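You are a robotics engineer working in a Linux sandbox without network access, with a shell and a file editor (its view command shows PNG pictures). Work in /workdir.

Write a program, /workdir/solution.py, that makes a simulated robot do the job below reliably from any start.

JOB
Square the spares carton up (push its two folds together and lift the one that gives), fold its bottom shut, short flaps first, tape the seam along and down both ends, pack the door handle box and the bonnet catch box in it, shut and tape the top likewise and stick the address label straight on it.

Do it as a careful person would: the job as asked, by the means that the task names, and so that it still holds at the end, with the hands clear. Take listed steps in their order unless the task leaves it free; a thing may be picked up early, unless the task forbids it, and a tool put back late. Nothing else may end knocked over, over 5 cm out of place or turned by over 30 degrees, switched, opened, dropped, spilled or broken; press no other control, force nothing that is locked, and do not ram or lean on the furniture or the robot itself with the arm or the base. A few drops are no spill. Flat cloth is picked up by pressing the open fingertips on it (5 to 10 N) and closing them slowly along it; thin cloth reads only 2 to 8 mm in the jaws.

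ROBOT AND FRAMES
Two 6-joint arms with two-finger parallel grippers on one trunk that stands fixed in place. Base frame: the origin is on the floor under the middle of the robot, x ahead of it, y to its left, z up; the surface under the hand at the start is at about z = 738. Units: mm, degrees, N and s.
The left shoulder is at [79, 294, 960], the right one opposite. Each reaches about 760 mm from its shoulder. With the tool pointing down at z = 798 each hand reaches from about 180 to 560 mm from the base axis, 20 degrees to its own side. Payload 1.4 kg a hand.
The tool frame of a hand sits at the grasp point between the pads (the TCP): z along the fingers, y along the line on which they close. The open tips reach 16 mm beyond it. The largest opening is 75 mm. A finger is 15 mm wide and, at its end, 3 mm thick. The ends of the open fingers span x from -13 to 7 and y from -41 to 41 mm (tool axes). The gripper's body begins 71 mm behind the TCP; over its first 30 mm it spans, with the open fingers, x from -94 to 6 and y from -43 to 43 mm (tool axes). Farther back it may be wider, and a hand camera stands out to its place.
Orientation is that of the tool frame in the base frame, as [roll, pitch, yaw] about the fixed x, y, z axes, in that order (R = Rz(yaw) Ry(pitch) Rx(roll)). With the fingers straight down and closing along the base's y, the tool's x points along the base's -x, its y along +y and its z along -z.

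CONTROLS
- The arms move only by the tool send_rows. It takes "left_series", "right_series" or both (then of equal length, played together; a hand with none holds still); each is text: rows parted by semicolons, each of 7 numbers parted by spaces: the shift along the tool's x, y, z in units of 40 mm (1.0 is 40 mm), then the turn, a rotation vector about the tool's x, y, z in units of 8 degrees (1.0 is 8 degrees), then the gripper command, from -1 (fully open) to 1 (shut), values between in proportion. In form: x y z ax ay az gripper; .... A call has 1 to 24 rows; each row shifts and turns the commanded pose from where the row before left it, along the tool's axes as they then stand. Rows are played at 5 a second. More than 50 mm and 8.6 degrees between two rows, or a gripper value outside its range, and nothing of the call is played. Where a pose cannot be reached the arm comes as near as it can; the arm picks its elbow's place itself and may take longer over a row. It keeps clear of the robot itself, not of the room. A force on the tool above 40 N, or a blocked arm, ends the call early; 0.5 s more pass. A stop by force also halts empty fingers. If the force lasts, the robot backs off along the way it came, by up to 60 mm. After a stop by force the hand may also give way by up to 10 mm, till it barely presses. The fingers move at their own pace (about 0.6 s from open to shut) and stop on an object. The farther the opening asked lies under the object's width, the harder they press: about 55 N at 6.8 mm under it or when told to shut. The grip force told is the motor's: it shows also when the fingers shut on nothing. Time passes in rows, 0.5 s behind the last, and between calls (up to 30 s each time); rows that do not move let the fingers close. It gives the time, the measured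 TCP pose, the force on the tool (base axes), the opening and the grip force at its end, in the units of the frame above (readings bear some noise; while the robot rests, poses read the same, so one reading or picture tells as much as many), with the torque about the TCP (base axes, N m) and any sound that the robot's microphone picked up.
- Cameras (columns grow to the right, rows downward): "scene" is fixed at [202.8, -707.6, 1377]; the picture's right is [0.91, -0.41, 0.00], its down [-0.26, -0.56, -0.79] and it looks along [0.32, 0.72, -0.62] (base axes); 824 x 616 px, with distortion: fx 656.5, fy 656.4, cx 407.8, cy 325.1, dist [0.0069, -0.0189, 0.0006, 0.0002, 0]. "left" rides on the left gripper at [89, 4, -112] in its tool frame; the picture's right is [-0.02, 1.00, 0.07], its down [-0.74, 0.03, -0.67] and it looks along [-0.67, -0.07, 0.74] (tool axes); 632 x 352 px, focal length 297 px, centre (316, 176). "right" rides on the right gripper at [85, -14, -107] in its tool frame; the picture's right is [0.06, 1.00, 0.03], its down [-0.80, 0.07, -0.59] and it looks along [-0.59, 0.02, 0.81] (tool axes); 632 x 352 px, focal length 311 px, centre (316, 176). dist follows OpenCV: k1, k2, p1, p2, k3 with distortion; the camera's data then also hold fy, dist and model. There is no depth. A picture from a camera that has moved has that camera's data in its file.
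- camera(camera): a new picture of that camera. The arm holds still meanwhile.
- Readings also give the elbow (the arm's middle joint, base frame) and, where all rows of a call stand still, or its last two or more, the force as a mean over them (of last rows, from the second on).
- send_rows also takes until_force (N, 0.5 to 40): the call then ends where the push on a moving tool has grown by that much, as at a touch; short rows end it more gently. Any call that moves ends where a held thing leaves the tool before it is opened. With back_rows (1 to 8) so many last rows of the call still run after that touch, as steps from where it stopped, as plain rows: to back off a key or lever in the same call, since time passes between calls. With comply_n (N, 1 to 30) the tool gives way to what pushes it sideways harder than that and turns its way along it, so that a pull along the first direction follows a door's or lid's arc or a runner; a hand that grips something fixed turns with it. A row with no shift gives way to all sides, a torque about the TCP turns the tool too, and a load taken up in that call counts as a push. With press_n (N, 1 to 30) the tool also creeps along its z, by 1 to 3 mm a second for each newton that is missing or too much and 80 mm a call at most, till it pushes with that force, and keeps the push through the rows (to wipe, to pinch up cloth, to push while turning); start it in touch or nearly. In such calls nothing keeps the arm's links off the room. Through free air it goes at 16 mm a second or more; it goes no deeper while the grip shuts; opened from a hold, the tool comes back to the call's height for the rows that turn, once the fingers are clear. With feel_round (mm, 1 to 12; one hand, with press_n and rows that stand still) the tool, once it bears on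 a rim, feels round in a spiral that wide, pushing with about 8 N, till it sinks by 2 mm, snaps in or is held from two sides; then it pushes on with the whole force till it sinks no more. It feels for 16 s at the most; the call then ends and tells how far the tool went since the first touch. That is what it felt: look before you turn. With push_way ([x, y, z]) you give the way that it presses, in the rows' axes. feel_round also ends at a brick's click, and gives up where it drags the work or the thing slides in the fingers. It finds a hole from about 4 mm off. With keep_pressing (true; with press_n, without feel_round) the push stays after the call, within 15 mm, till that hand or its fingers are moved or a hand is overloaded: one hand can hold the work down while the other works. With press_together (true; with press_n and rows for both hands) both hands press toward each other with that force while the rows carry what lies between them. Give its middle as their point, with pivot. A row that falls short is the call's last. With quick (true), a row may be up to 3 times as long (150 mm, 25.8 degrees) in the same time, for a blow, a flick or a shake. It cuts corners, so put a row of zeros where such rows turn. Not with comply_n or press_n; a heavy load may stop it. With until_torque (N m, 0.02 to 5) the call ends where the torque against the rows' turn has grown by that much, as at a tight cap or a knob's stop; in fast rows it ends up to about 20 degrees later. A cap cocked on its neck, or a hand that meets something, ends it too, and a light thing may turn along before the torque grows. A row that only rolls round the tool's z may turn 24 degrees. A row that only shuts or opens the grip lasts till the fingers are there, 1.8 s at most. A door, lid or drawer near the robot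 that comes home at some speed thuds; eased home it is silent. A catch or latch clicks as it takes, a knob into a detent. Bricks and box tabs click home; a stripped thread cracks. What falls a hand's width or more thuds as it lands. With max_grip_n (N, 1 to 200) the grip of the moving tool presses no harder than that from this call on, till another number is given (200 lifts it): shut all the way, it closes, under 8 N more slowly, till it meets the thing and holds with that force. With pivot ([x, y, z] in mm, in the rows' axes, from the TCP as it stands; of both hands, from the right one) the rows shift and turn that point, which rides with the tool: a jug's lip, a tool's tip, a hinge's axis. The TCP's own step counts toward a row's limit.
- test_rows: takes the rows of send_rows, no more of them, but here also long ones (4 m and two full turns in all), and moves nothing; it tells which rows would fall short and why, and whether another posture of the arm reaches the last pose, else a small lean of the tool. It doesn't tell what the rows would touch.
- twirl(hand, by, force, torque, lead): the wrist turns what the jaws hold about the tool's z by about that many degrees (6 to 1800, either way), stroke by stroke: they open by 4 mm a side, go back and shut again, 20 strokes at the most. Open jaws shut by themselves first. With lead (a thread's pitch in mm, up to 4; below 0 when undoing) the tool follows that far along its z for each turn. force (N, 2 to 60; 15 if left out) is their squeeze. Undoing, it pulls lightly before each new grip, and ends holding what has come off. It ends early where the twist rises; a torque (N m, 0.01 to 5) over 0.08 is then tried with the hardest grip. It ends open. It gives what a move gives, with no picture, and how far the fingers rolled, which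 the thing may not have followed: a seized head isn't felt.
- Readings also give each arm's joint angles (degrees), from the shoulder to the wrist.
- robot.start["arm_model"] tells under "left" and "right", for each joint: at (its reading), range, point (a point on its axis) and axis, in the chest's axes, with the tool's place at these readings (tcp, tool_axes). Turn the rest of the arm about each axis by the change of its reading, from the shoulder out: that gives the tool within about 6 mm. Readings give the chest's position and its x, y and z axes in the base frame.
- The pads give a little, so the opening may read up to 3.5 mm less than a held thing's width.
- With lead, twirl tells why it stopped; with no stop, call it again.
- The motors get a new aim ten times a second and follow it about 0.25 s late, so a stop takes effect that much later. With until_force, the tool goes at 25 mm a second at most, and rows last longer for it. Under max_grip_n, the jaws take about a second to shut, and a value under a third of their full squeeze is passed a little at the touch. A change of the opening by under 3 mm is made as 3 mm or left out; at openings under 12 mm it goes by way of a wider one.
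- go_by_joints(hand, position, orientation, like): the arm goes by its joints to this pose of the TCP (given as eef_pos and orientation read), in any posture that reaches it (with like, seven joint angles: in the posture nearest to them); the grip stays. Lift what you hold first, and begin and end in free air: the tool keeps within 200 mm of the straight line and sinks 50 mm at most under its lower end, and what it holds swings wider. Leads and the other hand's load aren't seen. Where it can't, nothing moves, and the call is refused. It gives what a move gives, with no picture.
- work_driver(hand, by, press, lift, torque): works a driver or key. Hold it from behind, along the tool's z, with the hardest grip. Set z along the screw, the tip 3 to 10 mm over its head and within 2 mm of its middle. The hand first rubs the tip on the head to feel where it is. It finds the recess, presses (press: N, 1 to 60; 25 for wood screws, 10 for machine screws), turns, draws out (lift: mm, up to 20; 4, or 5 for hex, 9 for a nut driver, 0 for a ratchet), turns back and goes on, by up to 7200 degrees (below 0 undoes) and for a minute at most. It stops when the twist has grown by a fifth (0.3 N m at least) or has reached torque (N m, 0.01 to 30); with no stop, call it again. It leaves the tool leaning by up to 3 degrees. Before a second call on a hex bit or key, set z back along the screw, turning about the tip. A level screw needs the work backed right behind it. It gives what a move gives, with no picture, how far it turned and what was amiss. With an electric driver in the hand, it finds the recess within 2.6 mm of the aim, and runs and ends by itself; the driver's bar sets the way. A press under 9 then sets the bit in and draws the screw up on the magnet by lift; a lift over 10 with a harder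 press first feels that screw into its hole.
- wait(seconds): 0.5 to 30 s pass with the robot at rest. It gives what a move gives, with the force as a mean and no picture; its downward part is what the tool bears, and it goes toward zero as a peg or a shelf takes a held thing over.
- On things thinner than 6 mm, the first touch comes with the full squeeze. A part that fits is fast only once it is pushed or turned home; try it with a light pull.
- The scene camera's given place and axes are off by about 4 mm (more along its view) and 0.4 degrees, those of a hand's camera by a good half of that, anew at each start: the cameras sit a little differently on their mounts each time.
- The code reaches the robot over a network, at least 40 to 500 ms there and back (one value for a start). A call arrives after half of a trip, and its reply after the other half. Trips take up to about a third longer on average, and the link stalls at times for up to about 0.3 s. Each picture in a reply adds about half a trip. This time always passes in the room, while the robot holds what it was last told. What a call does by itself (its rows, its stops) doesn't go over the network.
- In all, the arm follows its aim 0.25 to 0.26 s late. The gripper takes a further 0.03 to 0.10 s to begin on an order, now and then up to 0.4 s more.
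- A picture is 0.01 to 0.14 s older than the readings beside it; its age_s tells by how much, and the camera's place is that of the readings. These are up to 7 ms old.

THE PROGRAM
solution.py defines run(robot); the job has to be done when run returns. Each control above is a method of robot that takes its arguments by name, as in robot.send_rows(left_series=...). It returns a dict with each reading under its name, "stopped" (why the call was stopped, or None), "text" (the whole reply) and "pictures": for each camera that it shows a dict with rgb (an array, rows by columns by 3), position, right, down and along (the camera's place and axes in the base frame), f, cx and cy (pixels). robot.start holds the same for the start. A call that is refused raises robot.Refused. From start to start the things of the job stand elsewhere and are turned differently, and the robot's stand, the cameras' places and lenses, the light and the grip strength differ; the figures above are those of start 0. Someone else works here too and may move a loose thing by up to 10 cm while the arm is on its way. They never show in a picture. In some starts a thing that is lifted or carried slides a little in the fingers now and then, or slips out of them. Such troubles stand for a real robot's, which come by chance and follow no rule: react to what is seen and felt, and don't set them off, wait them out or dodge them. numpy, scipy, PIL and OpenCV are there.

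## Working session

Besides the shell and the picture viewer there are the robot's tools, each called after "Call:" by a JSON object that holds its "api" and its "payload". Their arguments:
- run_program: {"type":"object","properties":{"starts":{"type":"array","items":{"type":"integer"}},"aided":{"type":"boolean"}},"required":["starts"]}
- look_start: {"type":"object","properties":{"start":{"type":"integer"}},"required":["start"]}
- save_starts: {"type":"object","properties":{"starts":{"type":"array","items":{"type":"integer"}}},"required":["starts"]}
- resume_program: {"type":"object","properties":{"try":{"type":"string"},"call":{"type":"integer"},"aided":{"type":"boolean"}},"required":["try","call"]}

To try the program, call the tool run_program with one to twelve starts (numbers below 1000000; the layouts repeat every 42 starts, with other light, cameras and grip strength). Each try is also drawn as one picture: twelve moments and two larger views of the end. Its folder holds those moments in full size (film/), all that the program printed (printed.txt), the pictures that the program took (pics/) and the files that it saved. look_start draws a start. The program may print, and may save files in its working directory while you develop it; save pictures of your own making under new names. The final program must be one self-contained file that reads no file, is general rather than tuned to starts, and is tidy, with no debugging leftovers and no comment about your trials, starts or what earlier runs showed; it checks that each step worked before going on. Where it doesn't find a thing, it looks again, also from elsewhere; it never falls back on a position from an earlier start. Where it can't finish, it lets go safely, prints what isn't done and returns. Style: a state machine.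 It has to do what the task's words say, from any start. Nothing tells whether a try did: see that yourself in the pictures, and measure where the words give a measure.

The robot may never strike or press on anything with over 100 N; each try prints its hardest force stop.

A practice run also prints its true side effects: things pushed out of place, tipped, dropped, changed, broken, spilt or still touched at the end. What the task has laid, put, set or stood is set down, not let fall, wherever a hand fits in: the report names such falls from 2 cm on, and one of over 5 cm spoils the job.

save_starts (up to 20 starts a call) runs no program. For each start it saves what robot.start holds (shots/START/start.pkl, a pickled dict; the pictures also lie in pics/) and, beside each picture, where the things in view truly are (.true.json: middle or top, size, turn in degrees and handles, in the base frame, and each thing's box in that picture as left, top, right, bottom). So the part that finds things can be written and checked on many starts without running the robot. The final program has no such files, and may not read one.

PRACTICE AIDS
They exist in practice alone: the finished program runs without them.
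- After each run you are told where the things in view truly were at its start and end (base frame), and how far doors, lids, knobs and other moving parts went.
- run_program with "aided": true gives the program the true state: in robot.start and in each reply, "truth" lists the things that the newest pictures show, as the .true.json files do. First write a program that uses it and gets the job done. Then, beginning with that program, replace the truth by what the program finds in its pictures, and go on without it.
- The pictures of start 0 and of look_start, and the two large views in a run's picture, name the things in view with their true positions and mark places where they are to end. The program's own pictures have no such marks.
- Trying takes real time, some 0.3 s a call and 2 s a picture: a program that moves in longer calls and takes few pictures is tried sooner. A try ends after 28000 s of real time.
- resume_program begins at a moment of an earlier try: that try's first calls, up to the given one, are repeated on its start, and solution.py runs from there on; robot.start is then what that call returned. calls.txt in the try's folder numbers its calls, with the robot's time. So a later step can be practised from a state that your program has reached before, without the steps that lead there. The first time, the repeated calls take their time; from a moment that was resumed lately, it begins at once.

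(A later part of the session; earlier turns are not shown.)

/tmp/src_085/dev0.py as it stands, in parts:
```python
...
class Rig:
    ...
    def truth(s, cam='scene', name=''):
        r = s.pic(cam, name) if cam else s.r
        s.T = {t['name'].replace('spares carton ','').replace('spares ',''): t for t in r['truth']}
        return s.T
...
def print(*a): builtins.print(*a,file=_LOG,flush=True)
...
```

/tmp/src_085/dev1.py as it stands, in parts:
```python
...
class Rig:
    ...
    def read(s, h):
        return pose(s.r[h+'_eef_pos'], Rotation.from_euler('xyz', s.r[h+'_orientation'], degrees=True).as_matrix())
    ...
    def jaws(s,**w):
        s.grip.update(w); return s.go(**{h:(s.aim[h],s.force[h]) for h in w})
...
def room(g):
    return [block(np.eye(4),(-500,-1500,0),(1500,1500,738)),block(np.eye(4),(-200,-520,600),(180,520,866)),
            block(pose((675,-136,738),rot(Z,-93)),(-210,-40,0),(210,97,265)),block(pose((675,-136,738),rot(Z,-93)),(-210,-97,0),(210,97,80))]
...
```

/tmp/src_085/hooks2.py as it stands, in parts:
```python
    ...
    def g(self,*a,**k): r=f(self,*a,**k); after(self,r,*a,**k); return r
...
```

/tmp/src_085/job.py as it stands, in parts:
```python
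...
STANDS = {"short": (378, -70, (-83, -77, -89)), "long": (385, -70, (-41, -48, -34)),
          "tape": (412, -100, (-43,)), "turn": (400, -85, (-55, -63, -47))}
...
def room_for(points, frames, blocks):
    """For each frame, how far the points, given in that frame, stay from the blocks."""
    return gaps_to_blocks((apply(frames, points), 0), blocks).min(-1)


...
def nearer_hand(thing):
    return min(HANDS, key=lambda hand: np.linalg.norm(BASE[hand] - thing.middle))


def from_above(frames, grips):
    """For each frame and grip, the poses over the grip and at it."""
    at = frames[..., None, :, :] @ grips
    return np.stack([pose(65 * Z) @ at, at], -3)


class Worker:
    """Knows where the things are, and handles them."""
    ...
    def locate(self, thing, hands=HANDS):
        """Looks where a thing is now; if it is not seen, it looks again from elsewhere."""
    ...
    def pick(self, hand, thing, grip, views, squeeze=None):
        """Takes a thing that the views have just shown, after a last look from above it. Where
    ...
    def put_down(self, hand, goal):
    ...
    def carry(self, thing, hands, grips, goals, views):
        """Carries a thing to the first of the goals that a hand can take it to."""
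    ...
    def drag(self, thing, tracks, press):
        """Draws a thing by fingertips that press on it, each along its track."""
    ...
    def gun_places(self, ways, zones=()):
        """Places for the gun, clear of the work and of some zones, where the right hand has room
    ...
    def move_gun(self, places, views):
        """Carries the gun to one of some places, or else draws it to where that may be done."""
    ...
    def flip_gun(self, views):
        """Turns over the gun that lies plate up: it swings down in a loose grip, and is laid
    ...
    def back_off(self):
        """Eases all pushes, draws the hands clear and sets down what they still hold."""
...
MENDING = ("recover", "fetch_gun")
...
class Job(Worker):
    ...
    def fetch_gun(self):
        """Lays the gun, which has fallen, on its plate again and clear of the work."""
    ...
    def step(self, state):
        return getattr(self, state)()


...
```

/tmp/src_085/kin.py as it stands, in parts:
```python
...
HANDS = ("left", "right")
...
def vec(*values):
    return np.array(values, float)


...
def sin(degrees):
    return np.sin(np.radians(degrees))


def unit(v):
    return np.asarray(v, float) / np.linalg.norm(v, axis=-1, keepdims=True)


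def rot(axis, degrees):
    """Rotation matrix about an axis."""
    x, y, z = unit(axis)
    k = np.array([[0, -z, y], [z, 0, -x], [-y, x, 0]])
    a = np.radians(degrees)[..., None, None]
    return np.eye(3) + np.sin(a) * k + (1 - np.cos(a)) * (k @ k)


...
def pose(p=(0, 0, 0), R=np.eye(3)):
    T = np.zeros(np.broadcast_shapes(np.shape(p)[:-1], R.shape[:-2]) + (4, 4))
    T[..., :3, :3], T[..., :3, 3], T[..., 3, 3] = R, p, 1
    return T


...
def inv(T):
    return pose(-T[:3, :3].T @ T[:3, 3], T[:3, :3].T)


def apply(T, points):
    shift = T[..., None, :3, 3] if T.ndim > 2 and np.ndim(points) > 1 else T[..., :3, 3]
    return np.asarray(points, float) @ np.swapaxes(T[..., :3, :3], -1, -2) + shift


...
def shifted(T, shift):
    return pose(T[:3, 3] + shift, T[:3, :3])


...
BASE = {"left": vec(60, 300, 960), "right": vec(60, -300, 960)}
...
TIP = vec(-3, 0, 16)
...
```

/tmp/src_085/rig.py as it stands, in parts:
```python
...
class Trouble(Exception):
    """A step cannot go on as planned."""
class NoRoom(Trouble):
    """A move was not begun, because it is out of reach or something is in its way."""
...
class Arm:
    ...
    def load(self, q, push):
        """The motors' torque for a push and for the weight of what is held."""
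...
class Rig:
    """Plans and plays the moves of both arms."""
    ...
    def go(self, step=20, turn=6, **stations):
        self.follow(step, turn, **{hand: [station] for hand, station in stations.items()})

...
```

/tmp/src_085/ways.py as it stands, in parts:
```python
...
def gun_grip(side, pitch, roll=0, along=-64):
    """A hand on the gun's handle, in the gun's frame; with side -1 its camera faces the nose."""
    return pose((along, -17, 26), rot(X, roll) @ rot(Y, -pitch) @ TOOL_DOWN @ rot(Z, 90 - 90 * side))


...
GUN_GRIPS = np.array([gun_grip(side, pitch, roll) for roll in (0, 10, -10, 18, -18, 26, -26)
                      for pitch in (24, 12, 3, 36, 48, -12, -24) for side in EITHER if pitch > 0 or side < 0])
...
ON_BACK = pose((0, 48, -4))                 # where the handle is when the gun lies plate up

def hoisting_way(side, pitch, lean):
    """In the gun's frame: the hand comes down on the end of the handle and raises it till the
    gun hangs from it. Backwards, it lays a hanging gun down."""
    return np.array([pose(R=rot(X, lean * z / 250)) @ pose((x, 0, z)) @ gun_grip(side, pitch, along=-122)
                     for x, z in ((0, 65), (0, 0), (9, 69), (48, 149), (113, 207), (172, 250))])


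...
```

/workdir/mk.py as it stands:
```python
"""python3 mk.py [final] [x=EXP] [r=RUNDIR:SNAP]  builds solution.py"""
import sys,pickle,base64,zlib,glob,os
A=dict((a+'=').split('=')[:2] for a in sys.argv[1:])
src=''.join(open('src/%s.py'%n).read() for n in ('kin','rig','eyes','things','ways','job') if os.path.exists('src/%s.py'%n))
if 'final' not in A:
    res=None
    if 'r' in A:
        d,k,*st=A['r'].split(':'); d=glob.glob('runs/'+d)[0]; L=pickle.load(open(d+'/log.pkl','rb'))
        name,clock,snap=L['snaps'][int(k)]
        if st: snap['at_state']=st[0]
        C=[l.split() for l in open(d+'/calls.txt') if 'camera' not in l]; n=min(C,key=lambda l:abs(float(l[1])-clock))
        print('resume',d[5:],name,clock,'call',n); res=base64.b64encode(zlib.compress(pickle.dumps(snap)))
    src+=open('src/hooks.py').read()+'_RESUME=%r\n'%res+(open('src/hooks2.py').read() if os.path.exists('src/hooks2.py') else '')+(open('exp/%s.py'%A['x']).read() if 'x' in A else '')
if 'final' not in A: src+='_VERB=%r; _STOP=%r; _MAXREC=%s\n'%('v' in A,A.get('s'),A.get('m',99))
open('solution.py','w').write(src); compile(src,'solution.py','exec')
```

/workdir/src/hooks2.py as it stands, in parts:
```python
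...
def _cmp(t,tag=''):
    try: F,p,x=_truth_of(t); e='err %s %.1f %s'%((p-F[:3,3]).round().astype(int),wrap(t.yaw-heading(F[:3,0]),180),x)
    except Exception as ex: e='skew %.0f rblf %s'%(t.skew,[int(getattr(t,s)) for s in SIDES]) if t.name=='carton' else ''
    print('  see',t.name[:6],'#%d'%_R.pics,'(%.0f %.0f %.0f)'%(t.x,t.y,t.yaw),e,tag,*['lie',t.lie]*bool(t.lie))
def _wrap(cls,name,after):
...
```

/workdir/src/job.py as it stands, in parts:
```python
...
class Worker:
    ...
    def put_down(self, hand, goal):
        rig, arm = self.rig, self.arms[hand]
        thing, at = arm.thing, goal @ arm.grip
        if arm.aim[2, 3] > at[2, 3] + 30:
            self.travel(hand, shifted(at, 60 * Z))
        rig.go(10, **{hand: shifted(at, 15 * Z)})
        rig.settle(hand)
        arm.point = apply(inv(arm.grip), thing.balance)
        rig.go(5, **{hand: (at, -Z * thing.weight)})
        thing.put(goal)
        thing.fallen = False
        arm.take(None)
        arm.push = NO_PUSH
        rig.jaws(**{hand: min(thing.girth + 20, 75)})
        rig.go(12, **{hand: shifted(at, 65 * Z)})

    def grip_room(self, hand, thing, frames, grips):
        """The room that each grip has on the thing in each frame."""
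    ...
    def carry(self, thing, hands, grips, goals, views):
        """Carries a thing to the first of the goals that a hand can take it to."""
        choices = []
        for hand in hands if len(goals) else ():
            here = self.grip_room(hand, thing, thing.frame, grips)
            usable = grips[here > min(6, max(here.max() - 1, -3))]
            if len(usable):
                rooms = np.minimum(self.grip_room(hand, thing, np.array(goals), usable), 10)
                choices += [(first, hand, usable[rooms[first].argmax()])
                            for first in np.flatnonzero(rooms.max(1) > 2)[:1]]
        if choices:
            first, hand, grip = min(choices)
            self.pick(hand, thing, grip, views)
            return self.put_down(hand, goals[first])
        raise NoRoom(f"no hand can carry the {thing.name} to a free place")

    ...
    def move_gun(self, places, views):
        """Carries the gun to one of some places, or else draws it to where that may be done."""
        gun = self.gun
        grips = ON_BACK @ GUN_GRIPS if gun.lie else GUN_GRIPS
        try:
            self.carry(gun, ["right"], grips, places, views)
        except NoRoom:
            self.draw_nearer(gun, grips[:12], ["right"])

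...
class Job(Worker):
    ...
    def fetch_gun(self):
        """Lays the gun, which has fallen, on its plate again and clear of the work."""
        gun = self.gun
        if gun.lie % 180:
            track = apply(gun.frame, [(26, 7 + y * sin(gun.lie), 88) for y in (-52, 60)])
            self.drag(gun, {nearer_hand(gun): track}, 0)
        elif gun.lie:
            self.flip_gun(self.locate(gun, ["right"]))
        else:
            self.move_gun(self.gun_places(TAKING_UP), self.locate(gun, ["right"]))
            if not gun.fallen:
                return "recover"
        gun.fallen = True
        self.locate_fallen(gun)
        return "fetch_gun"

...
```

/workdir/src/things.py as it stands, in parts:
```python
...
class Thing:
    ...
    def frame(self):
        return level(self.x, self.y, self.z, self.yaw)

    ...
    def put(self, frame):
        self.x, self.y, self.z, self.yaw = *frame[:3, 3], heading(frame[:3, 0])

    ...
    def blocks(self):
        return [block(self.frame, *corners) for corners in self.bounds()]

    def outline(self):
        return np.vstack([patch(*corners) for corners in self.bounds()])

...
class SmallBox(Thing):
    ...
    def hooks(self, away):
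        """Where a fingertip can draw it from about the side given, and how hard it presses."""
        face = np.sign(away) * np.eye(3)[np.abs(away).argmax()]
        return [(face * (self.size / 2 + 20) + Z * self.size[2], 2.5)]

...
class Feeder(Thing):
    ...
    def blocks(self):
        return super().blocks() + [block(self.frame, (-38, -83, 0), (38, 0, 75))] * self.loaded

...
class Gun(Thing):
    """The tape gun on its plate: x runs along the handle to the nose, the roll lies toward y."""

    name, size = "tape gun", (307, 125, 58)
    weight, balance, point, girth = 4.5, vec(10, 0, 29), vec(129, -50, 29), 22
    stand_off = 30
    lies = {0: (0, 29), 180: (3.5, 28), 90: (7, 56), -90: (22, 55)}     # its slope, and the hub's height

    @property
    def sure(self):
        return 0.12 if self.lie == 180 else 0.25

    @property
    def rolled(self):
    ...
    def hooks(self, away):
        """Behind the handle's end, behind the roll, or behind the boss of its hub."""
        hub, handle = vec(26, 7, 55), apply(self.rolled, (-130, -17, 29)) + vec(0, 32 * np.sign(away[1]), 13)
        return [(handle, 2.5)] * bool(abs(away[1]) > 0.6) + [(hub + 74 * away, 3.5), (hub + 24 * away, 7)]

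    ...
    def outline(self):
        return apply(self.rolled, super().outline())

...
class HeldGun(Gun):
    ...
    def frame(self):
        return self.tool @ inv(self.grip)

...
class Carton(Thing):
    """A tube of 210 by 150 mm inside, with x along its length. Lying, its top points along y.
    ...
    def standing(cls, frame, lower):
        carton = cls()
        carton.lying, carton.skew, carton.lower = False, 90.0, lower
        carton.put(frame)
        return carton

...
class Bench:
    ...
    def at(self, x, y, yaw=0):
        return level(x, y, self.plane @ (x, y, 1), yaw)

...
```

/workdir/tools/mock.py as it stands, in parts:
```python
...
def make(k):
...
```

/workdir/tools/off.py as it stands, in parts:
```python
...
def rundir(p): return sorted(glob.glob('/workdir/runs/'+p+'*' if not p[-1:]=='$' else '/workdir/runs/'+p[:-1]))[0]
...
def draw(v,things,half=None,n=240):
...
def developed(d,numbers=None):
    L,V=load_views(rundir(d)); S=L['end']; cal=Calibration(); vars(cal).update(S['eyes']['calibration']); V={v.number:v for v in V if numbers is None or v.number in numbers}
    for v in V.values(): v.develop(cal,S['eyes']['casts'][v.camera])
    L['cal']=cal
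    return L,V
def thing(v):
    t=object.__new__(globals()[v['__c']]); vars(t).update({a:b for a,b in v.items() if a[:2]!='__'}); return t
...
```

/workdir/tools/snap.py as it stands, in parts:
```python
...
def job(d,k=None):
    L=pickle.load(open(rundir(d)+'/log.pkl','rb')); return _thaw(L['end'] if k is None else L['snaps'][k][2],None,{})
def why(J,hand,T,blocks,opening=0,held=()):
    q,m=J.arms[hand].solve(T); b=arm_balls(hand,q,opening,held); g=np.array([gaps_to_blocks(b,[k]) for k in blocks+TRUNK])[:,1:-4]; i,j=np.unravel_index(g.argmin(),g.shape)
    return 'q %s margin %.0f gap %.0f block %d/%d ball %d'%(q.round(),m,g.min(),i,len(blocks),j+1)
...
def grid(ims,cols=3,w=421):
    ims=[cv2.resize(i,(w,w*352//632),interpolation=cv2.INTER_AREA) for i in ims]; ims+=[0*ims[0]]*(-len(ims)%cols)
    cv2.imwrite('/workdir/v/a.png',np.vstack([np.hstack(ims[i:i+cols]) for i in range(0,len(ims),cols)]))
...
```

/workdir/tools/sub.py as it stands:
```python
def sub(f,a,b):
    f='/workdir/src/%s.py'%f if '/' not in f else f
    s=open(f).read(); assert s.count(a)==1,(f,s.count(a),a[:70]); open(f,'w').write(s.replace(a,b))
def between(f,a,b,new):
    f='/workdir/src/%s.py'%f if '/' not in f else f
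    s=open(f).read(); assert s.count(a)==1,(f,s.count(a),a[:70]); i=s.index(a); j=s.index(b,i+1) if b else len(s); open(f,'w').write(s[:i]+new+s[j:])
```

View /workdir/v/a.png

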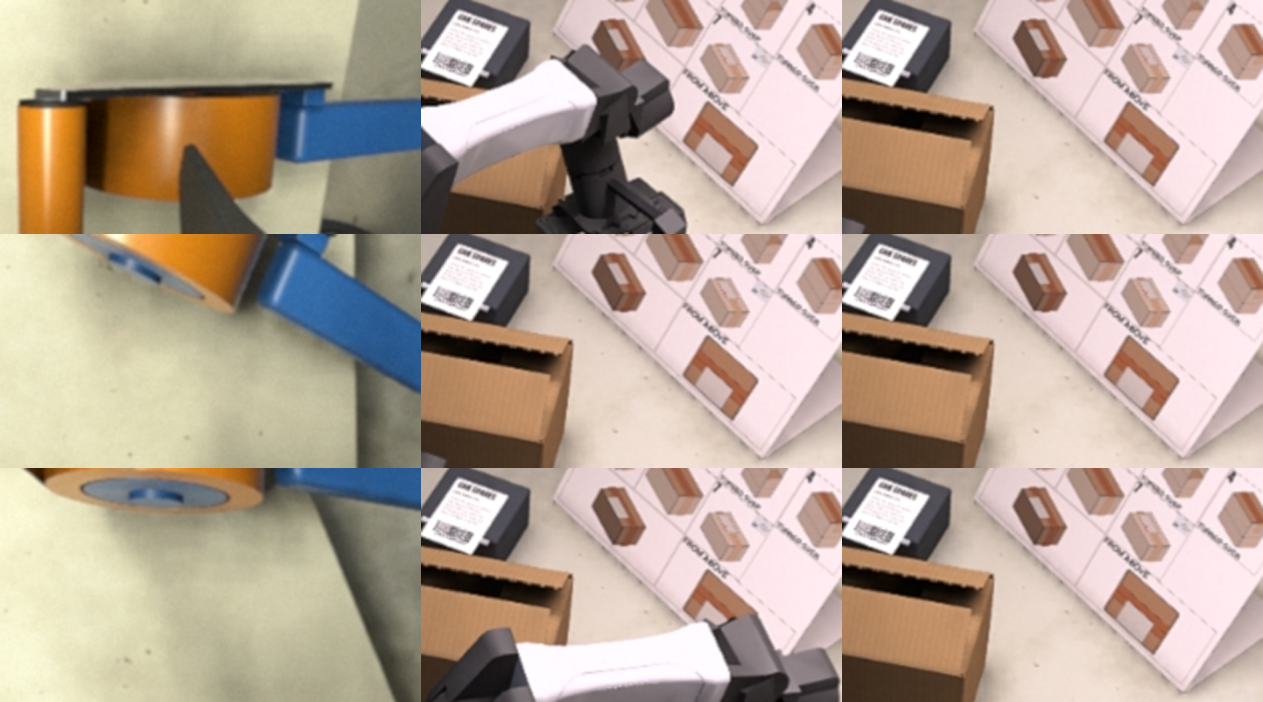

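```bash
cd /workdir; cat > tools/drops.py <<'E'
import pickle,glob,sys,numpy as np
n=0
for d in sorted(sum([glob.glob('/workdir/runs/'+p) for p in sys.argv[1:]],[])):
    try: L=pickle.load(open(d+'/log.pkl','rb'))
    except Exception: continue
    n+=1; C=L['calls']
    for i,(nm,kw,r) in enumerate(C):
        if 'left the tool' in str(r.get('stopped')):
            st=[s[0] for s in L['snaps'] if s[1]<=r['clock']][-1]; h='right' if 'right hand' in r['stopped'] else 'left'
            w=[c[2][h+'_width'] for c in C[:i] if h+'_width' in c[2]][-1]; word='gun' if w<30 else 'box'
            later=[(c[2]['clock'],t) for c in C[i+1:i+60] for t in c[2].get('truth') or [] if word in t['name'] and c[2].get('clock',0)>r['clock']+3][:1]
            print(d.split('/')[-1].replace('_start','/'),st,r['clock'],word,w,h[0],np.round(r[h+'_eef_pos']).astype(int),'->',*[(np.round(t['centre']).astype(int).tolist(),t['yaw'],t['tilt'],'r%.0f'%np.hypot(t['centre'][0]-60,t['centre'][1]+300)) for _,t in later if word=='gun'])
print(n,'runs')
E
python3 tools/drops.py '07[5-8]*' '080*' '085*'
```

```text
075/9 tape 898.4 gun 21.8 r [ 501 -414 1037] -> ([519, -485, 792], 118.0, 90, 'r495')
076/25 tape 986.9 gun 22.0 r [ 114 -515  883] -> ([155, -513, 777], -3.0, 0, 'r233')
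076/26 tape 702.2 gun 21.8 r [ 535 -246 1180] ->
076/28 pack 1336.2 box 51.7 l [426 202 884] ->
076/29 pack 1022.9 box 41.0 r [385 115 814] ->
076/29 clear 1797.3 gun 21.8 r [ 373 -662  839] -> ([414, -616, 769], 17.0, 0, 'r475')
076/31 tape 749.5 gun 0.0 r [ 399 -618  843] -> ([422, -585, 774], 27.0, 0, 'r461')
076/32 take_gun 1317.9 gun 21.8 r [ 350 -617  826] ->
076/34 take_gun 824.1 gun 21.8 r [ 163 -541  832] -> ([207, -548, 767], -14.0, 0, 'r288')
077/35 tape 760.3 gun 21.7 r [ 429 -555  970] -> ([548, -622, 763], 69.0, 0, 'r585')
077/41 take_gun 750.4 gun 21.8 r [  92 -580  830] -> ([153, -582, 760], -33.0, 0, 'r297')
078/1 tape 1620.0 gun 21.8 r [ 526 -553 1002] -> ([770, -604, 765], 75.0, 176, 'r772')
078/12 tape 1754.2 gun 21.7 r [ 361 -491  974] -> ([433, -491, 771], 98.0, 0, 'r419')
078/12 take_gun 1903.4 gun 21.7 r [ 312 -594  842] ->
078/16 lay_out 327.4 box 53.6 r [498  45 832] ->
078/9 pack 1301.3 box 49.3 l [408 185 886] ->
078/9 pack 1382.2 box 49.3 l [456 207 928] ->
078/9 tape 2043.0 gun 21.8 r [ 456 -534  847] -> ([490, -536, 771], 23.0, 0, 'r491')
080/127 tape 1595.9 gun 21.8 r [ 523 -590  985] -> ([575, -608, 767], 28.0, 0, 'r600')
080/142 tape 904.5 gun 21.8 r [ 331 -595  842] -> ([437, -620, 767], 6.0, 0, 'r494')
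080/142 fetch_gun 985.5 gun 21.8 r [ 416 -664  853] -> ([430, -649, 767], -8.0, 0, 'r509')
080/150 tape 908.9 gun 21.8 r [ 539 -201 1105] -> ([774, -393, 766], 158.0, 0, 'r720')
085/171 lay_out 268.1 gun 21.8 r [ 337 -600  839] -> ([376, -581, 766], 11.0, 0, 'r423')
085/171 tape 898.6 gun 21.8 r [ 408 -562  939] -> ([425, -582, 766], 11.0, 0, 'r461')
085/171 tape 1212.9 gun 21.8 r [ 425 -597  865] -> ([451, -575, 766], 19.0, 0, 'r478')
085/171 recover 1437.7 gun 21.8 r [ 463 -604  817] -> ([492, -568, 766], 33.0, 0, 'r508')
085/173 tape 779.5 gun 21.8 r [ 536 -368 1091] -> ([501, -403, 768], 108.0, 176, 'r453')
085/173 fetch_gun 991.2 gun 21.9 r [ 503 -422 1010] -> ([411, -440, 782], 10.0, 90, 'r378')
085/189 pack 1419.7 box 47.3 r [533 -60 826] ->
085/192 tape 1562.4 gun 21.8 r [ 537 -364 1068] -> ([412, -498, 764], 135.0, 176, 'r404')
085/194 tape 1565.4 gun 21.7 r [ 486 -576  870] -> ([542, -516, 760], 28.0, 0, 'r528')
64 runs
```

```bash
cd /workdir && cat > /tmp/a.py <<'E'
exec(open('/workdir/tools/snap.py').read())
d='085_start173$'
L=pickle.load(open(rundir(d)+'/log.pkl','rb'))
for n,kw,r in L['calls']:
    if 832<r.get('clock',0)<858 or 950<r.get('clock',0)<993:
        H=[h for h in HANDS if h+'_series' in kw]
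        print(n[:4],r['clock'],*['%s%d %s w%.0f'%(h[0],kw[h+'_series'].count(';')+1,np.round(r[h+'_eef_pos']).astype(int),r[h+'_width']) for h in H],kw.get('max_grip_n',''),*[(t['centre'],t['yaw'],t['tilt']) for t in r.get('truth') or [] if 'gun' in t['name']])
E
python3 /tmp/a.py
```

```text
wait 832.2 
send 836.0 r14 [ 496 -350  969] w75  ([485.0, -415.0, 768.0], 106.0, 176)
wait 837.1  ([483.0, -415.0, 768.0], 106.0, 174)
send 839.7 r6 [ 480 -328  996] w75  ([485.0, -415.0, 768.0], 106.0, 176)
wait 840.8  ([483.0, -416.0, 768.0], 105.0, 175)
wait 842.1  ([483.0, -416.0, 768.0], 105.0, 176)
send 845.0 r1 [ 479 -329  995] w48 200 ([482.0, -416.0, 768.0], 105.0, 176)
send 848.3 l13 [ 196  210 1086] w75  ([481.0, -417.0, 768.0], 105.0, 176)
send 849.1 l1 [ 196  210 1086] w75  ([480.0, -417.0, 768.0], 105.0, 175)
send 853.0 r16 [ 217 -316 1084] w48  ([479.0, -418.0, 768.0], 105.0, 175)
wait 854.1  ([480.0, -418.0, 768.0], 105.0, 176)
send 854.9 r1 [ 217 -316 1084] w48  ([478.0, -418.0, 768.0], 105.0, 174)
send 855.8 l1 [ 196  210 1086] w75  ([480.0, -418.0, 768.0], 105.0, 176)
wait 950.3 
send 953.0 r10 [ 414 -445  969] w75  ([448.0, -437.0, 768.0], 100.0, 174)
wait 954.1  ([448.0, -437.0, 768.0], 100.0, 176)
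send 956.9 r1 [ 414 -445  969] w48 200 ([449.0, -438.0, 768.0], 100.0, 176)
send 960.6 l15 [ 196  208 1087] w75  ([447.0, -439.0, 768.0], 100.0, 176)
send 963.2 r9 [ 450 -553  828] w48  ([446.0, -439.0, 768.0], 100.0, 176)
send 964.1 r1 [ 448 -554  828] w48  ([444.0, -439.0, 768.0], 100.0, 175)
wait 965.2  ([445.0, -439.0, 768.0], 100.0, 175)
send 968.1 r7 [ 443 -559  763] w48  ([443.0, -440.0, 768.0], 99.0, 175)
send 969.0 r1 [ 442 -560  759] w48  ([445.0, -440.0, 768.0], 99.0, 176)
send 972.0 r1 [ 440 -559  758] w22 10 ([444.0, -441.0, 768.0], 98.0, 176)
send 972.8 r1 [ 440 -559  758] w22 10 ([444.0, -441.0, 768.0], 98.0, 176)
send 975.2 r9 [ 435 -546  822] w22  ([441.0, -429.0, 798.0], 97.0, 167)
send 980.7 r24 [ 363 -431  975] w22  ([396.0, -353.0, 886.0], 77.0, 124)
send 982.6 r6 [ 340 -388 1004] w22  ([383.0, -336.0, 900.0], 58.0, 108)
send 984.0 r1 [ 340 -387 1004] w22 30 ([382.0, -336.0, 900.0], 58.0, 108)
send 989.5 r24 [ 511 -412 1023] w22  ([568.0, -382.0, 913.0], 15.0, 59)
send 991.2 r24 [ 503 -422 1010] w0  ([411.0, -440.0, 782.0], 10.0, 90)
wait 992.3  ([411.0, -440.0, 782.0], 10.0, 90)
```

```bash
cd /workdir && cat > /tmp/a.py <<'E'
exec(open('/workdir/tools/snap.py').read())
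J=job('085_start173$',14); g=J.gun; g.put(J.bench.at(481,-399,106))
def pk(hand,thing,grip,views,sq=None):
    print('pick',sq)
    for T in (shifted(thing.frame@grip,65*Z),thing.frame@grip): print(T[:3,3],why(J,hand,T,J.room(thing),48))
    raise SystemExit
J.pick=pk
J.flip_gun([])
E
python3 /tmp/a.py; grep -n "JOINT_LOW\|JOINT_HIGH" src/kin.py | head -3; sed -n 1,76p src/things.py
```

```text
pick 10
[ 484.8 -524.8  821. ] q [-32.  79.  14.  91.   3.  41.] margin -8 gap 79 block 21/21 ball 1
[ 484.8 -524.8  756. ] q [-32.  77.  34.  73.   3.  41.] margin 5 gap 37 block 0/21 ball 27
112:JOINT_LOW = vec(-145, -88, 22, -88, -88, -118)
113:JOINT_HIGH = vec(145, 118, 175, 88, 88, 118)
154:    margin = np.minimum(q - JOINT_LOW, JOINT_HIGH - q).min(-1)


# ---------------------------------------------------------------- the things of the job
# A thing is drawn as a list of parts, each the corners of a convex solid and its colour. It
# is found by changing its values till that drawing fits the pictures best.

CUBE = np.array(list(itertools.product((-1, 1), repeat=3)))


def slab(low, high):
    return np.where(CUBE < 0, vec(*low), vec(*high))


def drum(x, y, radius, low, high):
    return np.array([(x + radius * cos(a), y + radius * sin(a), z)
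                     for a in range(0, 360, 15) for z in (low, high)])


def patch(low, high):
    """Points that cover a rectangle just above the bench."""
    return np.mgrid[low[0]:high[0]:9j, low[1]:high[1]:7j, 8:9].reshape(3, -1).T


class Thing:
    """Something that stands on the bench; its frame lies on the bench top."""

    name, size = "", (0, 0, 0)
    sure = 0.5                              # the likeness from which it counts as found
    weight, squeeze = 0, 200                # N
    stand_off = 140                         # from how far aside it is looked at
    lies = (0,)                             # the turns about its length with which it can lie
    lie, fallen, doubted = 0, False, None
    balance = point = vec(0, 0, 20)         # its centre of gravity, and where it bears on the work

    def __init__(self):
        self.x, self.y, self.z, self.yaw = 450.0, -200.0, 740.0, 0.0

    @property
    def frame(self):
        return level(self.x, self.y, self.z, self.yaw)

    @property
    def middle(self):
        return apply(self.frame, Z * self.size[2] / 2)

    def put(self, frame):
        self.x, self.y, self.z, self.yaw = *frame[:3, 3], heading(frame[:3, 0])

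    def bounds(self):
        """Opposite corners of the blocks that hold the thing, in its frame."""
        x, y, z = self.size
        return [((-x / 2, -y / 2, 0), (x / 2, y / 2, z))]

    def blocks(self):
        return [block(self.frame, *corners) for corners in self.bounds()]

    def outline(self):
        return np.vstack([patch(*corners) for corners in self.bounds()])

    def balls(self):
        """Balls that fill the thing, in its frame."""
        x, y, z = self.size
        return np.array([(a, 0, z / 2, 0.55 * y) for a in np.linspace(0.4 * y - x / 2, x / 2 - 0.4 * y, 4)])

    def parts(self):
        raise NotImplementedError

    def guesses(self):
        """A copy of the thing for each way in which it may lie."""
        guesses = [copy.copy(self) for _ in self.lies]
        for guess, lie in zip(guesses, self.lies):
            guess.lie = lie
        return guesses

    def sketch(self):
        """The parts by which it is told from above."""
```

```bash
cd /workdir && cat exp/h1.py exp/h2.py exp/h3.py; grep -n "class Bench" -A75 src/things.py
```

```text
def _main(job):
    job.step('come_home'); job.step('survey'); job.step('note_gun')
    job.at_state='lay_out'; _SNAPS.append(('lay_out',_R.last['clock'],pickle.loads(pickle.dumps(_freeze(job)))))
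    box=max(job.boxes,key=lambda b:b.x); grips=box_grips(box,(0,8,15,22,30,45),(0,18,-18),(0,12,-12))
    f=Rig.follow
    def fol(rig,*a,**ways):
        f(rig,*a,**ways); t=_R.truth[box.name]
        for h in ways: print('   ',h[0],apply(inv(F)@rig.arms[h].place,TIP).round(),'box',apply(inv(F)@job.gauge,t['centre']).round(),t['yaw'],t['tilt'],'F',np.round(_R.last[h+'_force']))
    Rig.follow=fol
    _wrap(Rig,'choose',lambda s,r,h,*a,**k:print('    choose',h,r))
    for i in range(4):
        job.locate(box,[nearer_hand(box)]); F=box.frame
        try: job.draw_nearer(box,grips)
        except Trouble as e: print(e); job.back_off()
def lay_on_back(self, views):
    """Turns over the gun that lies plate up: it swings down in a loose grip, and is laid
    down to the other side. Where there is no room for that, the gun is moved first."""
    gun, rig, arm = self.gun, self.rig, self.arms["right"]
    options = list(itertools.product(*HOISTING))
    ups = np.array([hoisting_way(*option) for option in options])
    rooms = self.room_at_gun(gun.frame[None], ups).reshape(-1, len(HOISTING[2]))
    for (side, pitch), room in zip(itertools.product(*HOISTING[:2]), rooms):
        downs = [ON_BACK @ hoisting_way(-side, 47 - pitch, lean) for lean in HOISTING[2]]
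        if room.max() > 4 and (goals := self.gun_places(downs)):
            break
    else:
        return self.move_gun(self.gun_places(ups[:len(HOISTING[2])]), views)
    up = hoisting_way(side, pitch, HOISTING[2][np.minimum(room, 12).argmax()])
    down = goals[0] @ downs[np.minimum(self.room_at_gun(goals[0][None], downs), 14).argmax()][::-1]
    self.pick("right", gun, up[1], views, 10)
    rig.follow(10, 5, right=list(gun.frame @ up[2:]))
    rig.jaws(30, right=0)
    gun.lie = 180
    gun.put(goals[0])
    arm.take(gun, ON_BACK @ gun_grip(-side, 102 - pitch, along=-122))
    self.travel("right", down[0])
    arm.take(None)
    rig.follow(8, 5, right=[(station, 2 * Z) for station in down[1:-1]])
    rig.jaws(right=48)
    rig.go(12, right=down[-1])


def _snap(job,state):
    job.at_state=state; job.rig.wait(.5); _SNAPS.append((state,_R.last['clock'],pickle.loads(pickle.dumps(_freeze(job))))); print(len(_SNAPS)-1,state)
def _main(job):
    global DRAGGING
    if job.at_state=='turn':
        job.visits['turn',0]=1; job.step('turn'); print(job.step('check_turn'))
    gun=job.gun; _snap(job,'x'); f=Rig.follow
    def fol(rig,*a,**ways):
        f(rig,*a,**ways); t=_R.truth.get('blue tape gun')
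        if t: print('   ',_R.last['clock'],apply(inv(F)@rig.arms['right'].place,TIP).round(),'gun',apply(inv(F)@job.gauge,t['centre']).round(),t['yaw'],t['tilt'],t['clock'],'w',rig.arms['right'].width)
    Rig.follow=fol
    _wrap(Rig,'choose',lambda s,r,h,*a,**k:print('    choose',h,r))
    F=gun.frame
    try:
        for i in range(3):
            lay_on_back(job,job.locate(gun,['right']))
            if gun.lie: break
        gun.fallen=True; job.failed='pack'; state='recover'
        for i in range(6):
            state=job.step(state)
            if state not in MENDING: break
    except Trouble as e: print('TROUBLE',e)
def _main(job):
    gun=job.gun; f=Rig.follow
    def fol(rig,*a,**ways):
        f(rig,*a,**ways); t=_R.truth.get('blue tape gun')
        if t: print('   ',_R.last['clock'],apply(inv(F)@rig.arms['right'].place,TIP).round(),'gun',apply(inv(F)@job.gauge,t['centre']).round(),t['yaw'],t['tilt'],t['clock'],'w',rig.arms['right'].width)
    Rig.follow=fol
    F=gun.frame
    try:
        gun.fallen=True; job.failed='pack'; state='recover'
        for i in range(6):
            state=job.step(state)
            if state not in MENDING: break
    except Trouble as e: print('TROUBLE',e)
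521:class Bench:
522-    """The bench of 1100 by 800 mm. Its frame lies at the front corner by the side wall, with x
523-    toward the back wall."""
524-
525-    def __init__(self, views, z):
526-        self.plane = vec(0, 0, z)
527-        grid = np.moveaxis(np.mgrid[-1400:1400:4.0, -1400:1400:4.0, z:z + 0.5][..., 0], 0, -1)
528-        total, count = 0, 1
529-        for view in views:
530-            seen = cv2.erode(view.sample(view.free, grid), np.ones((3, 3)))[..., None] > 0.99
531-            shade = view.sample(np.log(view.rgb.mean(2) + 18), grid)
532-            total, count = total + seen * np.dstack(np.gradient(shade)), count + seen
533-        best = -np.inf
534-        for yaw in range(-65, 30):
535-            turn = cv2.getRotationMatrix2D((350, 350), -yaw, 1)
536-            inward, sideways = np.moveaxis(
537-                cv2.warpAffine(total / count, turn, (700, 700)) @ rot(Z, yaw)[:2, :2], -1, 0)
538-            front, back = [np.cumsum(np.clip((sign * inward - 2 * abs(sideways)) / 0.1, 0, 1), 1)
539-                           for sign in (1, -1)]
540-            side = np.cumsum(np.clip((abs(sideways) - 2 * abs(inward)) / 0.05, 0, 1), 0)
541-            front, back, side = [cv2.dilate(edge, np.ones((3, 3))) + edge for edge in (
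542-                front[:, 275:] - front[:, :-275], back[:, 275:] - back[:, :-275],
543-                side[200:] - side[:-200])]
544-            score = front[:-200] + back[200:] + side[:, 275:] + side[:, :-275]
545-            if score.max() > best:
546-                best, (i, j) = score.max(), np.unravel_index(score.argmax(), score.shape)
547-                self.frame = level(*rot(Z, yaw) @ grid[i, j + 275], yaw)
548-
549-    def level_with(self, things):
550-        """Lays the top through the feet of some things."""
551-        feet = np.array([thing.frame[:3, 3] for thing in things])
552-        spread = feet - feet.mean(0)
553-        slope = np.linalg.solve(spread[:, :2].T @ spread[:, :2] + 150 ** 2 * np.eye(2),
554-                                spread[:, :2].T @ spread[:, 2])
555-        self.plane = np.r_[slope, feet.mean(0) @ np.r_[-slope, 1]]
556-
557-    def at(self, x, y, yaw=0):
558-        return level(x, y, self.plane @ (x, y, 1), yaw)
559-
560-    def places(self, xs, ys, yaws):
561-        return np.array([self.at(*place) for place in itertools.product(xs, ys, yaws)])
562-
563-    def beyond(self):
564-        """Blocks that fill the room around the top."""
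565-        return [block(self.frame, (x - 2000, y - 2000, -500), (x + 2000, y + 2000, 500))
566-                for x, y in ((-2000, 0), (2800, 0), (0, 2000), (0, -3100))]
567-
568-    def blocks(self):
569-        top = pose(Z * self.plane[2], axes(np.r_[-self.plane[:2], 1], X))
570-        return [block(top, (-500, -1500, -700), (1500, 1500, 0)),
571-                block(self.frame, (60, -10, -700), (900, 200, 1500)),
572-                block(self.frame, (790, -2000, -700), (1000, 200, 1500))]
```

```bash
cd /workdir && cat > /tmp/a.py <<'E'
exec(open('/workdir/tools/snap.py').read())
d='085_start173$'
ims=[]
for k,nos in ((18,[120,121,123]),(20,[133,134,136])):
    J=job(d,k); L,V=developed(d,nos)
    for v in V.values(): ims.append(draw(v,[J.gun]))
grid(ims,3,421)
E
python3 /tmp/a.py
```

```text
(no output)
```

View /workdir/v/a.png

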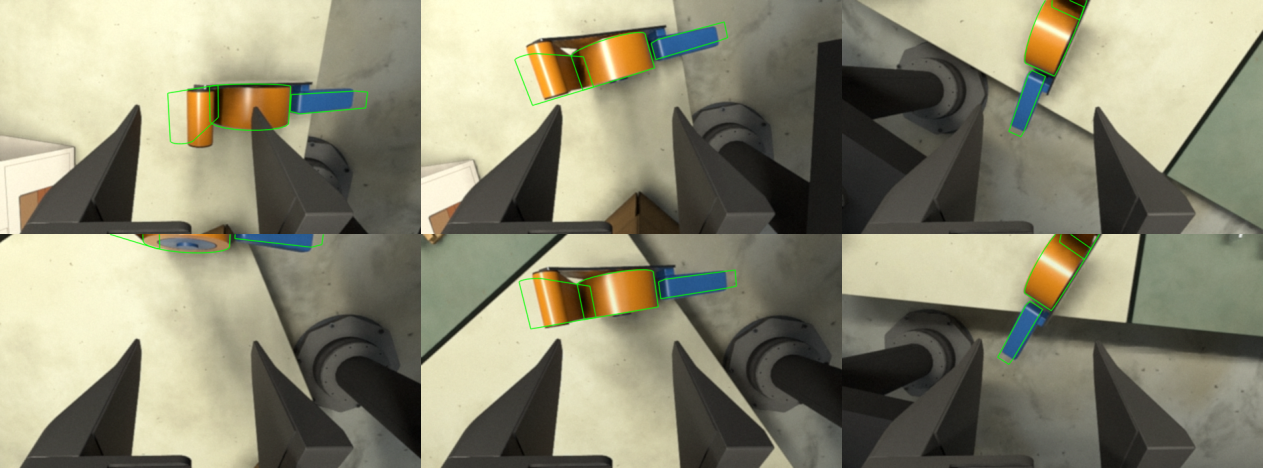

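```bash
cd /workdir && cat > /tmp/e.py <<'E'
exec(open('/workdir/tools/sub.py').read())
sub('things','''    weight, balance, point, girth = 4.5, vec(10, 0, 29), vec(129, -50, 29), 22
''','''    weight, balance, point = 4.5, vec(10, 0, 29), vec(129, -50, 29)
''')
sub('things','''    @property
    def rolled(self):''','''    @property
    def girth(self):
        """It is held by its handle, but by its roll when it stands on edge."""
        return 51 if self.lie % 180 else 22

    @property
    def rolled(self):''')
sub('ways','''

def hoisting_way(''','''ROLL_GRIPS = np.array([pose((26, 7, 55), gun_grip(side, pitch)[:3, :3]) @ pose(-36 * Z)
                       for side, pitch in ((-1, 15), (-1, 30), (-1, 0), (1, 45), (1, 30), (-1, -12))])


def gun_grips(gun):
    return ROLL_GRIPS if gun.lie % 180 else ON_BACK @ GUN_GRIPS if gun.lie else GUN_GRIPS


def leaning_over(gun):
    """From where a gun is to lie, to its frame on edge, leant so far that it settles on its plate."""
    side = sin(gun.lie)
    return pose((7 - 55 * side) * Y, rot(X, -58 * side)) @ pose(-(7 + 29 * side) * Y)


def hoisting_way(''')
sub('ways','rot(X, lean * z / 250)','rot(X, lean * max(z - 65, 0) / 185)')
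sub('job','''        gun = self.gun
        grips = ON_BACK @ GUN_GRIPS if gun.lie else GUN_GRIPS
        try:''','''        gun, grips = self.gun, gun_grips(self.gun)
        try:''')
sub('job','''            track = apply(gun.frame, [(26, 7 + y * sin(gun.lie), 88) for y in (-52, 60)])
            self.drag(gun, {nearer_hand(gun): track}, 0)
''','''            self.move_gun([place @ leaning_over(gun) for place in self.gun_places(
                from_above(leaning_over(gun), ROLL_GRIPS))], self.locate(gun, ["right"]))
            gun.put(self.bench.at(gun.x, gun.y, gun.yaw))
''')
sub('job','''        rig.jaws(**{hand: min(thing.girth + 20, 75)})
        rig.go(12''','''        rig.jaws(**{hand: min(thing.girth + 20, 75)})
        if abs(at[2, 1]) > 0.7:
            rig.go(8, **{hand: at @ pose(-65 * Z)})
        rig.go(12''')
E
python3 /tmp/e.py; grep -n "ON_BACK = " -A6 src/ways.py
cat > /tmp/a.py <<'E'
exec(open('/workdir/tools/mock.py').read())
Worker.locate_fallen=lambda *a:0
R=np.random.default_rng(int(sys.argv[0][-4:-3]=='b'))
for i in range(14):
    k=int(R.choice([5,24,9,0])); m,j=make(k); j.stands={w:j.bench.at(x,y,ys[0]) for w,(x,y,ys) in STANDS.items()}
    vars(j.carton).update(vars(Carton.standing(j.stands['tape'],50)))
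    g=j.gun; g.lie=int(R.choice([90,-90]))
    while 1:
        g.put(j.bench.at(R.uniform(380,680),R.uniform(-620,-300),R.uniform(-20,160)))
        if room_for(g.outline(),g.frame,j.blocks(g))>5: break
    log=[]; pk,dr=j.pick,j.drag
    j.pick=lambda *a,**k:(log.append('pick'),pk(*a,**k)); j.drag=lambda *a,**k:(log.append('drag'),dr(*a,**k))
    s='%d lie %d (%.0f %.0f %.0f)'%(k,g.lie,g.x,g.y,g.yaw); t=time.time()
    try: j.fetch_gun()
    except Exception as e: log.append(repr(e)[:60]+' '.join(f.name for f in traceback.extract_tb(e.__traceback__)[2:6]))
    print(s,log,'(%.0f %.0f %.0f)'%(g.x,g.y,g.yaw),round(time.time()-t))
E
cp /tmp/a.py /tmp/b.py; export OMP_NUM_THREADS=1; (timeout 500 python3 /tmp/a.py > /tmp/o1 2>&1 & timeout 500 python3 /tmp/b.py >/tmp/o2 2>&1; wait); cat /tmp/o1 /tmp/o2
```

```text
224:ON_BACK = pose((0, 48, -4))                 # where the handle is when the gun lies plate up
225-ROLL_GRIPS = np.array([pose((26, 7, 55), gun_grip(side, pitch)[:3, :3]) @ pose(-36 * Z)
226-                       for side, pitch in ((-1, 15), (-1, 30), (-1, 0), (1, 45), (1, 30), (-1, -12))])
227-
228-
229-def gun_grips(gun):
230-    return ROLL_GRIPS if gun.lie % 180 else ON_BACK @ GUN_GRIPS if gun.lie else GUN_GRIPS
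0 lie -90 (461 -607 -17) ['pick'] (479 -529 -15) 2
5 lie -90 (654 -426 111) ['drag'] (615 -434 111) 1
9 lie -90 (661 -359 -20) ['pick'] (525 -331 -20) 2
24 lie -90 (390 -387 12) ['pick'] (387 -307 10) 3
5 lie -90 (542 -524 56) ['drag'] (507 -506 56) 1
24 lie 90 (417 -405 96) ['pick'] (427 -454 95) 4
24 lie -90 (495 -301 157) ['drag'] (477 -337 157) 3
24 lie -90 (421 -389 75) ['pick'] (389 -313 25) 3
24 lie 90 (526 -335 148) ['pick'] (551 -423 50) 5
9 lie 90 (551 -517 87) ['drag'] (516 -499 87) 2
9 lie 90 (497 -335 21) ['pick'] (528 -441 25) 2
9 lie -90 (405 -354 122) ['drag'] (369 -371 122) 2
24 lie 90 (643 -601 41) ['drag'] (615 -573 41) 4
9 lie 90 (515 -365 22) ['pick'] (528 -441 25) 2
24 lie -90 (665 -574 151) ['drag'] (632 -552 151) 3
5 lie 90 (507 -355 54) ['pick'] (551 -423 50) 2
9 lie -90 (388 -379 77) ['pick'] (369 -313 25) 2
0 lie 90 (617 -523 62) ['drag'] (582 -502 62) 2
0 lie 90 (501 -555 27) ['pick'] (528 -621 25) 2
5 lie -90 (464 -465 157) ['drag'] (482 -429 157) 1
9 lie -90 (597 -447 30) ['pick', 'drag'] (493 -357 25) 2
9 lie 90 (671 -455 1) ['pick'] (500 -527 0) 2
24 lie -90 (613 -424 145) ['drag'] (573 -424 145) 3
24 lie 90 (539 -473 -9) ['pick'] (488 -546 -10) 4
24 lie -90 (636 -430 27) ['pick'] (469 -313 25) 3
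24 lie -90 (533 -457 116) ['drag'] (497 -474 116) 3
5 lie 90 (626 -401 122) ['drag'] (588 -414 122) 2
0 lie 90 (621 -559 -5) ['pick'] (494 -627 -5) 3
```

```bash
cd /workdir && cat > /tmp/e.py <<'E'
exec(open('/workdir/tools/sub.py').read())
between('ways','ROLL_GRIPS = ','def leaning_over','''

def gun_grips(gun):
    """The grips on the gun as it lies; on edge, its nose may stand up in the hand's way."""
    if gun.lie % 180 == 0:
        return ON_BACK @ GUN_GRIPS if gun.lie else GUN_GRIPS
    return np.array([pose((26, 7, 55), gun_grip(side, pitch)[:3, :3]) @ pose(-36 * Z, rot(X, roll))
                     for roll in (0, 14, -14) for pitch in (15, 30, 0, 45, -12, -25, -40) for side in (-1, 1)
                     if gun.lie > 0 or pitch > 5 + 20 * side])


''')
sub('job','from_above(leaning_over(gun), ROLL_GRIPS)','from_above(leaning_over(gun), gun_grips(gun))')
between('job','''                choices += [(first, hand, usable''','''        raise NoRoom(f"no hand can carry''','''                for first in np.flatnonzero(rooms.max(1) > 2)[:1]:
                    best = rooms[first].argmax()
                    choices.append((first, hand, usable[best], np.array(goals)[rooms[:, best] > 2]))
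        if choices:
            _, hand, grip, goals = min(choices)
            self.pick(hand, thing, grip, views)
            for goal in goals[::1 + len(goals) // 4]:
                with suppress(NoRoom):
                    return self.put_down(hand, goal)
            raise Trouble(f"the {thing.name} could not be set down")
''')
sub('job','''        if abs(at[2, 1]) > 0.7:
            rig.go(8, **{hand: at @ pose(-65 * Z)})
        rig.go(12, **{hand: shifted(at, 65 * Z)})''','''        for away in [at @ pose(-65 * Z)] * bool(abs(at[2, 1]) > 0.6) + [shifted(at, 65 * Z)]:
            with suppress(NoRoom):
                rig.go(12, **{hand: away})''')
E
python3 /tmp/e.py;  export OMP_NUM_THREADS=1; (timeout 500 python3 /tmp/a.py > /tmp/o1 2>&1 & timeout 500 python3 /tmp/b.py >/tmp/o2 2>&1; wait); cat /tmp/o1 /tmp/o2 | grep -v "\['pick'\]"
```

```text
5 lie -90 (654 -426 111) ['drag'] (615 -434 111) 2
24 lie -90 (495 -301 157) ['drag'] (477 -337 157) 4
24 lie 90 (643 -601 41) ['drag'] (615 -573 41) 9
24 lie -90 (665 -574 151) ['drag'] (632 -552 151) 4
0 lie 90 (617 -523 62) ['drag'] (582 -502 62) 7
5 lie -90 (464 -465 157) ['drag'] (482 -429 157) 2
24 lie -90 (613 -424 145) ['drag'] (573 -424 145) 4
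24 lie -90 (533 -457 116) ['drag'] (497 -474 116) 4
```

```bash
cd /workdir && cat > exp/h4.py <<'E'
def _main(job):
    global DRAGGING
    gun=job.gun; f=Rig.follow; job.stands={w:job.bench.at(x,y,ys[0]) for w,(x,y,ys) in STANDS.items()}
    def fol(rig,*a,**ways):
        f(rig,*a,**ways); t=_R.truth.get('blue tape gun')
        if t: print('   ',_R.last['clock'],apply(inv(F)@rig.arms['right'].place,TIP).round(),'gun',apply(inv(F)@job.gauge,t['centre']).round(),t['yaw'],t['tilt'],'w',rig.arms['right'].width)
    Rig.follow=fol; D=DRAGGING
    for i in (3,2,1,0):
        job.locate(gun,['right']); F=gun.frame; toward=unit((BASE['right']-gun.middle)*(1,1,0)); away=-toward@F[:3,:3]
        hook,press=([0]+gun.hooks(away)+[(vec(26,7,55)-30*away,5)])[i-4] or gun.hooks(away)[0]
        DRAGGING=((55,),(0,45,-45)); print('hook',i,hook,press)
        try: job.drag(gun,{'right':[apply(F,hook)+far*toward for far in (0,40)]},press)
        except Trouble as e: print('TROUBLE',e); job.back_off()
    DRAGGING=D
    for s in (-1,1):
        try:
            views=job.locate(gun,['right']); F=gun.frame; up=pose(59*Z,rot(X,76*s)); G=GUN_GRIPS[:12]; print('stand',s)
            job.carry(gun,['right'],G,[p@up for p in job.gun_places(from_above(up,G))],views)
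            gun.put(job.bench.at(gun.x,gun.y,gun.yaw)); gun.fallen=True; job.failed='pack'; state='recover'
            for i in range(5):
                state=job.step(state); F=gun.frame
                if state not in MENDING or not gun.fallen: break
        except Trouble as e: print('TROUBLE',e); job.back_off()
E
python3 mk.py x=h4 r='085_start173':3
```

```text
resume 085_start173 lay_out 210.3 call ['149', '210.3', 's', 'wait']
```

Call:
{"api": "resume_program", "payload": {"try": "085_start173", "call": 149, "aided": true}}

```text
start 173: the program ran to its end; ended at 522 s after 181 calls; force stops 0; side effects: parcel gun is still touched; picture: runs/086_start173/film.png
truly, at the start (base frame, mm): spares carton middle [501.0, -174.0, 742.0], turned -65.0 degrees; door handle box middle [384.0, 77.0, 757.0], turned 174.0 degrees; spares carton inside top [461.0, -192.0, 819.0], turned -65.0 degrees; bonnet catch box middle [334.0, 220.0, 758.0], turned 84.0 degrees; address label middle [542.0, 123.0, 816.0], turned -60.0 degrees; spares carton left bottom flap middle [412.0, -181.0, 749.0], turned to 0.0 degrees (shut 90.0, open 0.0); spares carton front bottom flap middle [421.0, -210.0, 742.0], turned to 0.0 degrees (shut 90.0, open 0.0); spares carton left wall middle [489.0, -146.0, 749.0], turned to 2.0 degrees (shut 90.0, open 0.0); spares carton back bottom flap middle [483.0, -347.0, 751.0], turned to 0.0 degrees (shut 90.0, open 0.0); spares carton left top flap middle [566.0, -111.0, 749.0], turned to 0.0 degrees (shut 90.0, open 0.0); spares carton front top flap middle [582.0, -137.0, 742.0], turned to 0.0 degrees (shut 90.0, open 0.0); spares carton back wall middle [564.0, -310.0, 751.0], turned to 178.0 degrees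 (shut 90.0, open 0.0); label feeder middle [565.0, 136.0, 778.0], turned -60.0 degrees; spares carton back top flap middle [645.0, -273.0, 751.0], turned to 0.0 degrees (shut 90.0, open 0.0); blue tape gun middle [560.0, -498.0, 769.0], turned 24.0 degrees
truly, at the end (base frame, mm): door handle box middle [384.0, 77.0, 757.0], turned 174.0 degrees; spares carton inside top [465.0, -156.0, 819.0], turned -77.0 degrees; bonnet catch box middle [334.0, 220.0, 758.0], turned 84.0 degrees; address label middle [542.0, 123.0, 816.0], turned -60.0 degrees; blue tape gun middle [439.0, -561.0, 917.0], turned -43.0 degrees; spares carton right bottom flap middle [467.0, -340.0, 745.0], turned to -0.0 degrees (shut 90.0, open 0.0); spares carton back bottom flap middle [456.0, -312.0, 751.0], turned to 0.4 degrees (shut 90.0, open 0.0); spares carton right wall middle [550.0, -321.0, 745.0], turned to 2.0 degrees (shut 90.0, open 0.0); spares carton back wall middle [543.0, -291.0, 751.0], turned to 178.0 degrees (shut 90.0, open 0.0); spares carton back top flap middle [629.0, -271.0, 751.0], turned to 0.0 degrees (shut 90.0, open 0.0); spares carton front bottom flap middle [422.0, -166.0, 742.0], turned to 0.0 degrees (shut 90.0, open 0.0); spares carton left bottom flap middle [419.0, -135.0, 749.0], turned to 0.0 degrees (shut 90.0, open 0.0); medium grille slat middle [606.0, -858.0, 760.0], turned -84.0 degrees
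truly, parts that move: spares carton left bottom flap turns from 90 (shut) to 0 (open) degrees: 0 at the start, 0 to 0 on the way, 0 at the end; spares carton front bottom flap turns from 90 (shut) to 0 (open) degrees: 0 at the start, 0 to 0 on the way, 0 at the end; spares carton left wall turns from 90 (shut) to 0 (open) degrees: 2 at the start, 2 to 2 on the way, 2 at the end; spares carton back bottom flap turns from 90 (shut) to 0 (open) degrees: 0 at the start, 0 to 0.4 on the way, 0.4 at the end; spares carton left top flap turns from 90 (shut) to 0 (open) degrees: 0 at the start, 0 to 0 on the way, 0 at the end; spares carton front top flap turns from 90 (shut) to 0 (open) degrees: 0 at the start, 0 to 0 on the way, 0 at the end; spares carton back wall turns from 90 (shut) to 0 (open) degrees: 178 at the start, 178 to 178 on the way, 178 at the end; spares carton back top flap turns from 90 (shut) to 0 (open) degrees: 0 at the start, 0 to 0 on the way, 0 at the end
```

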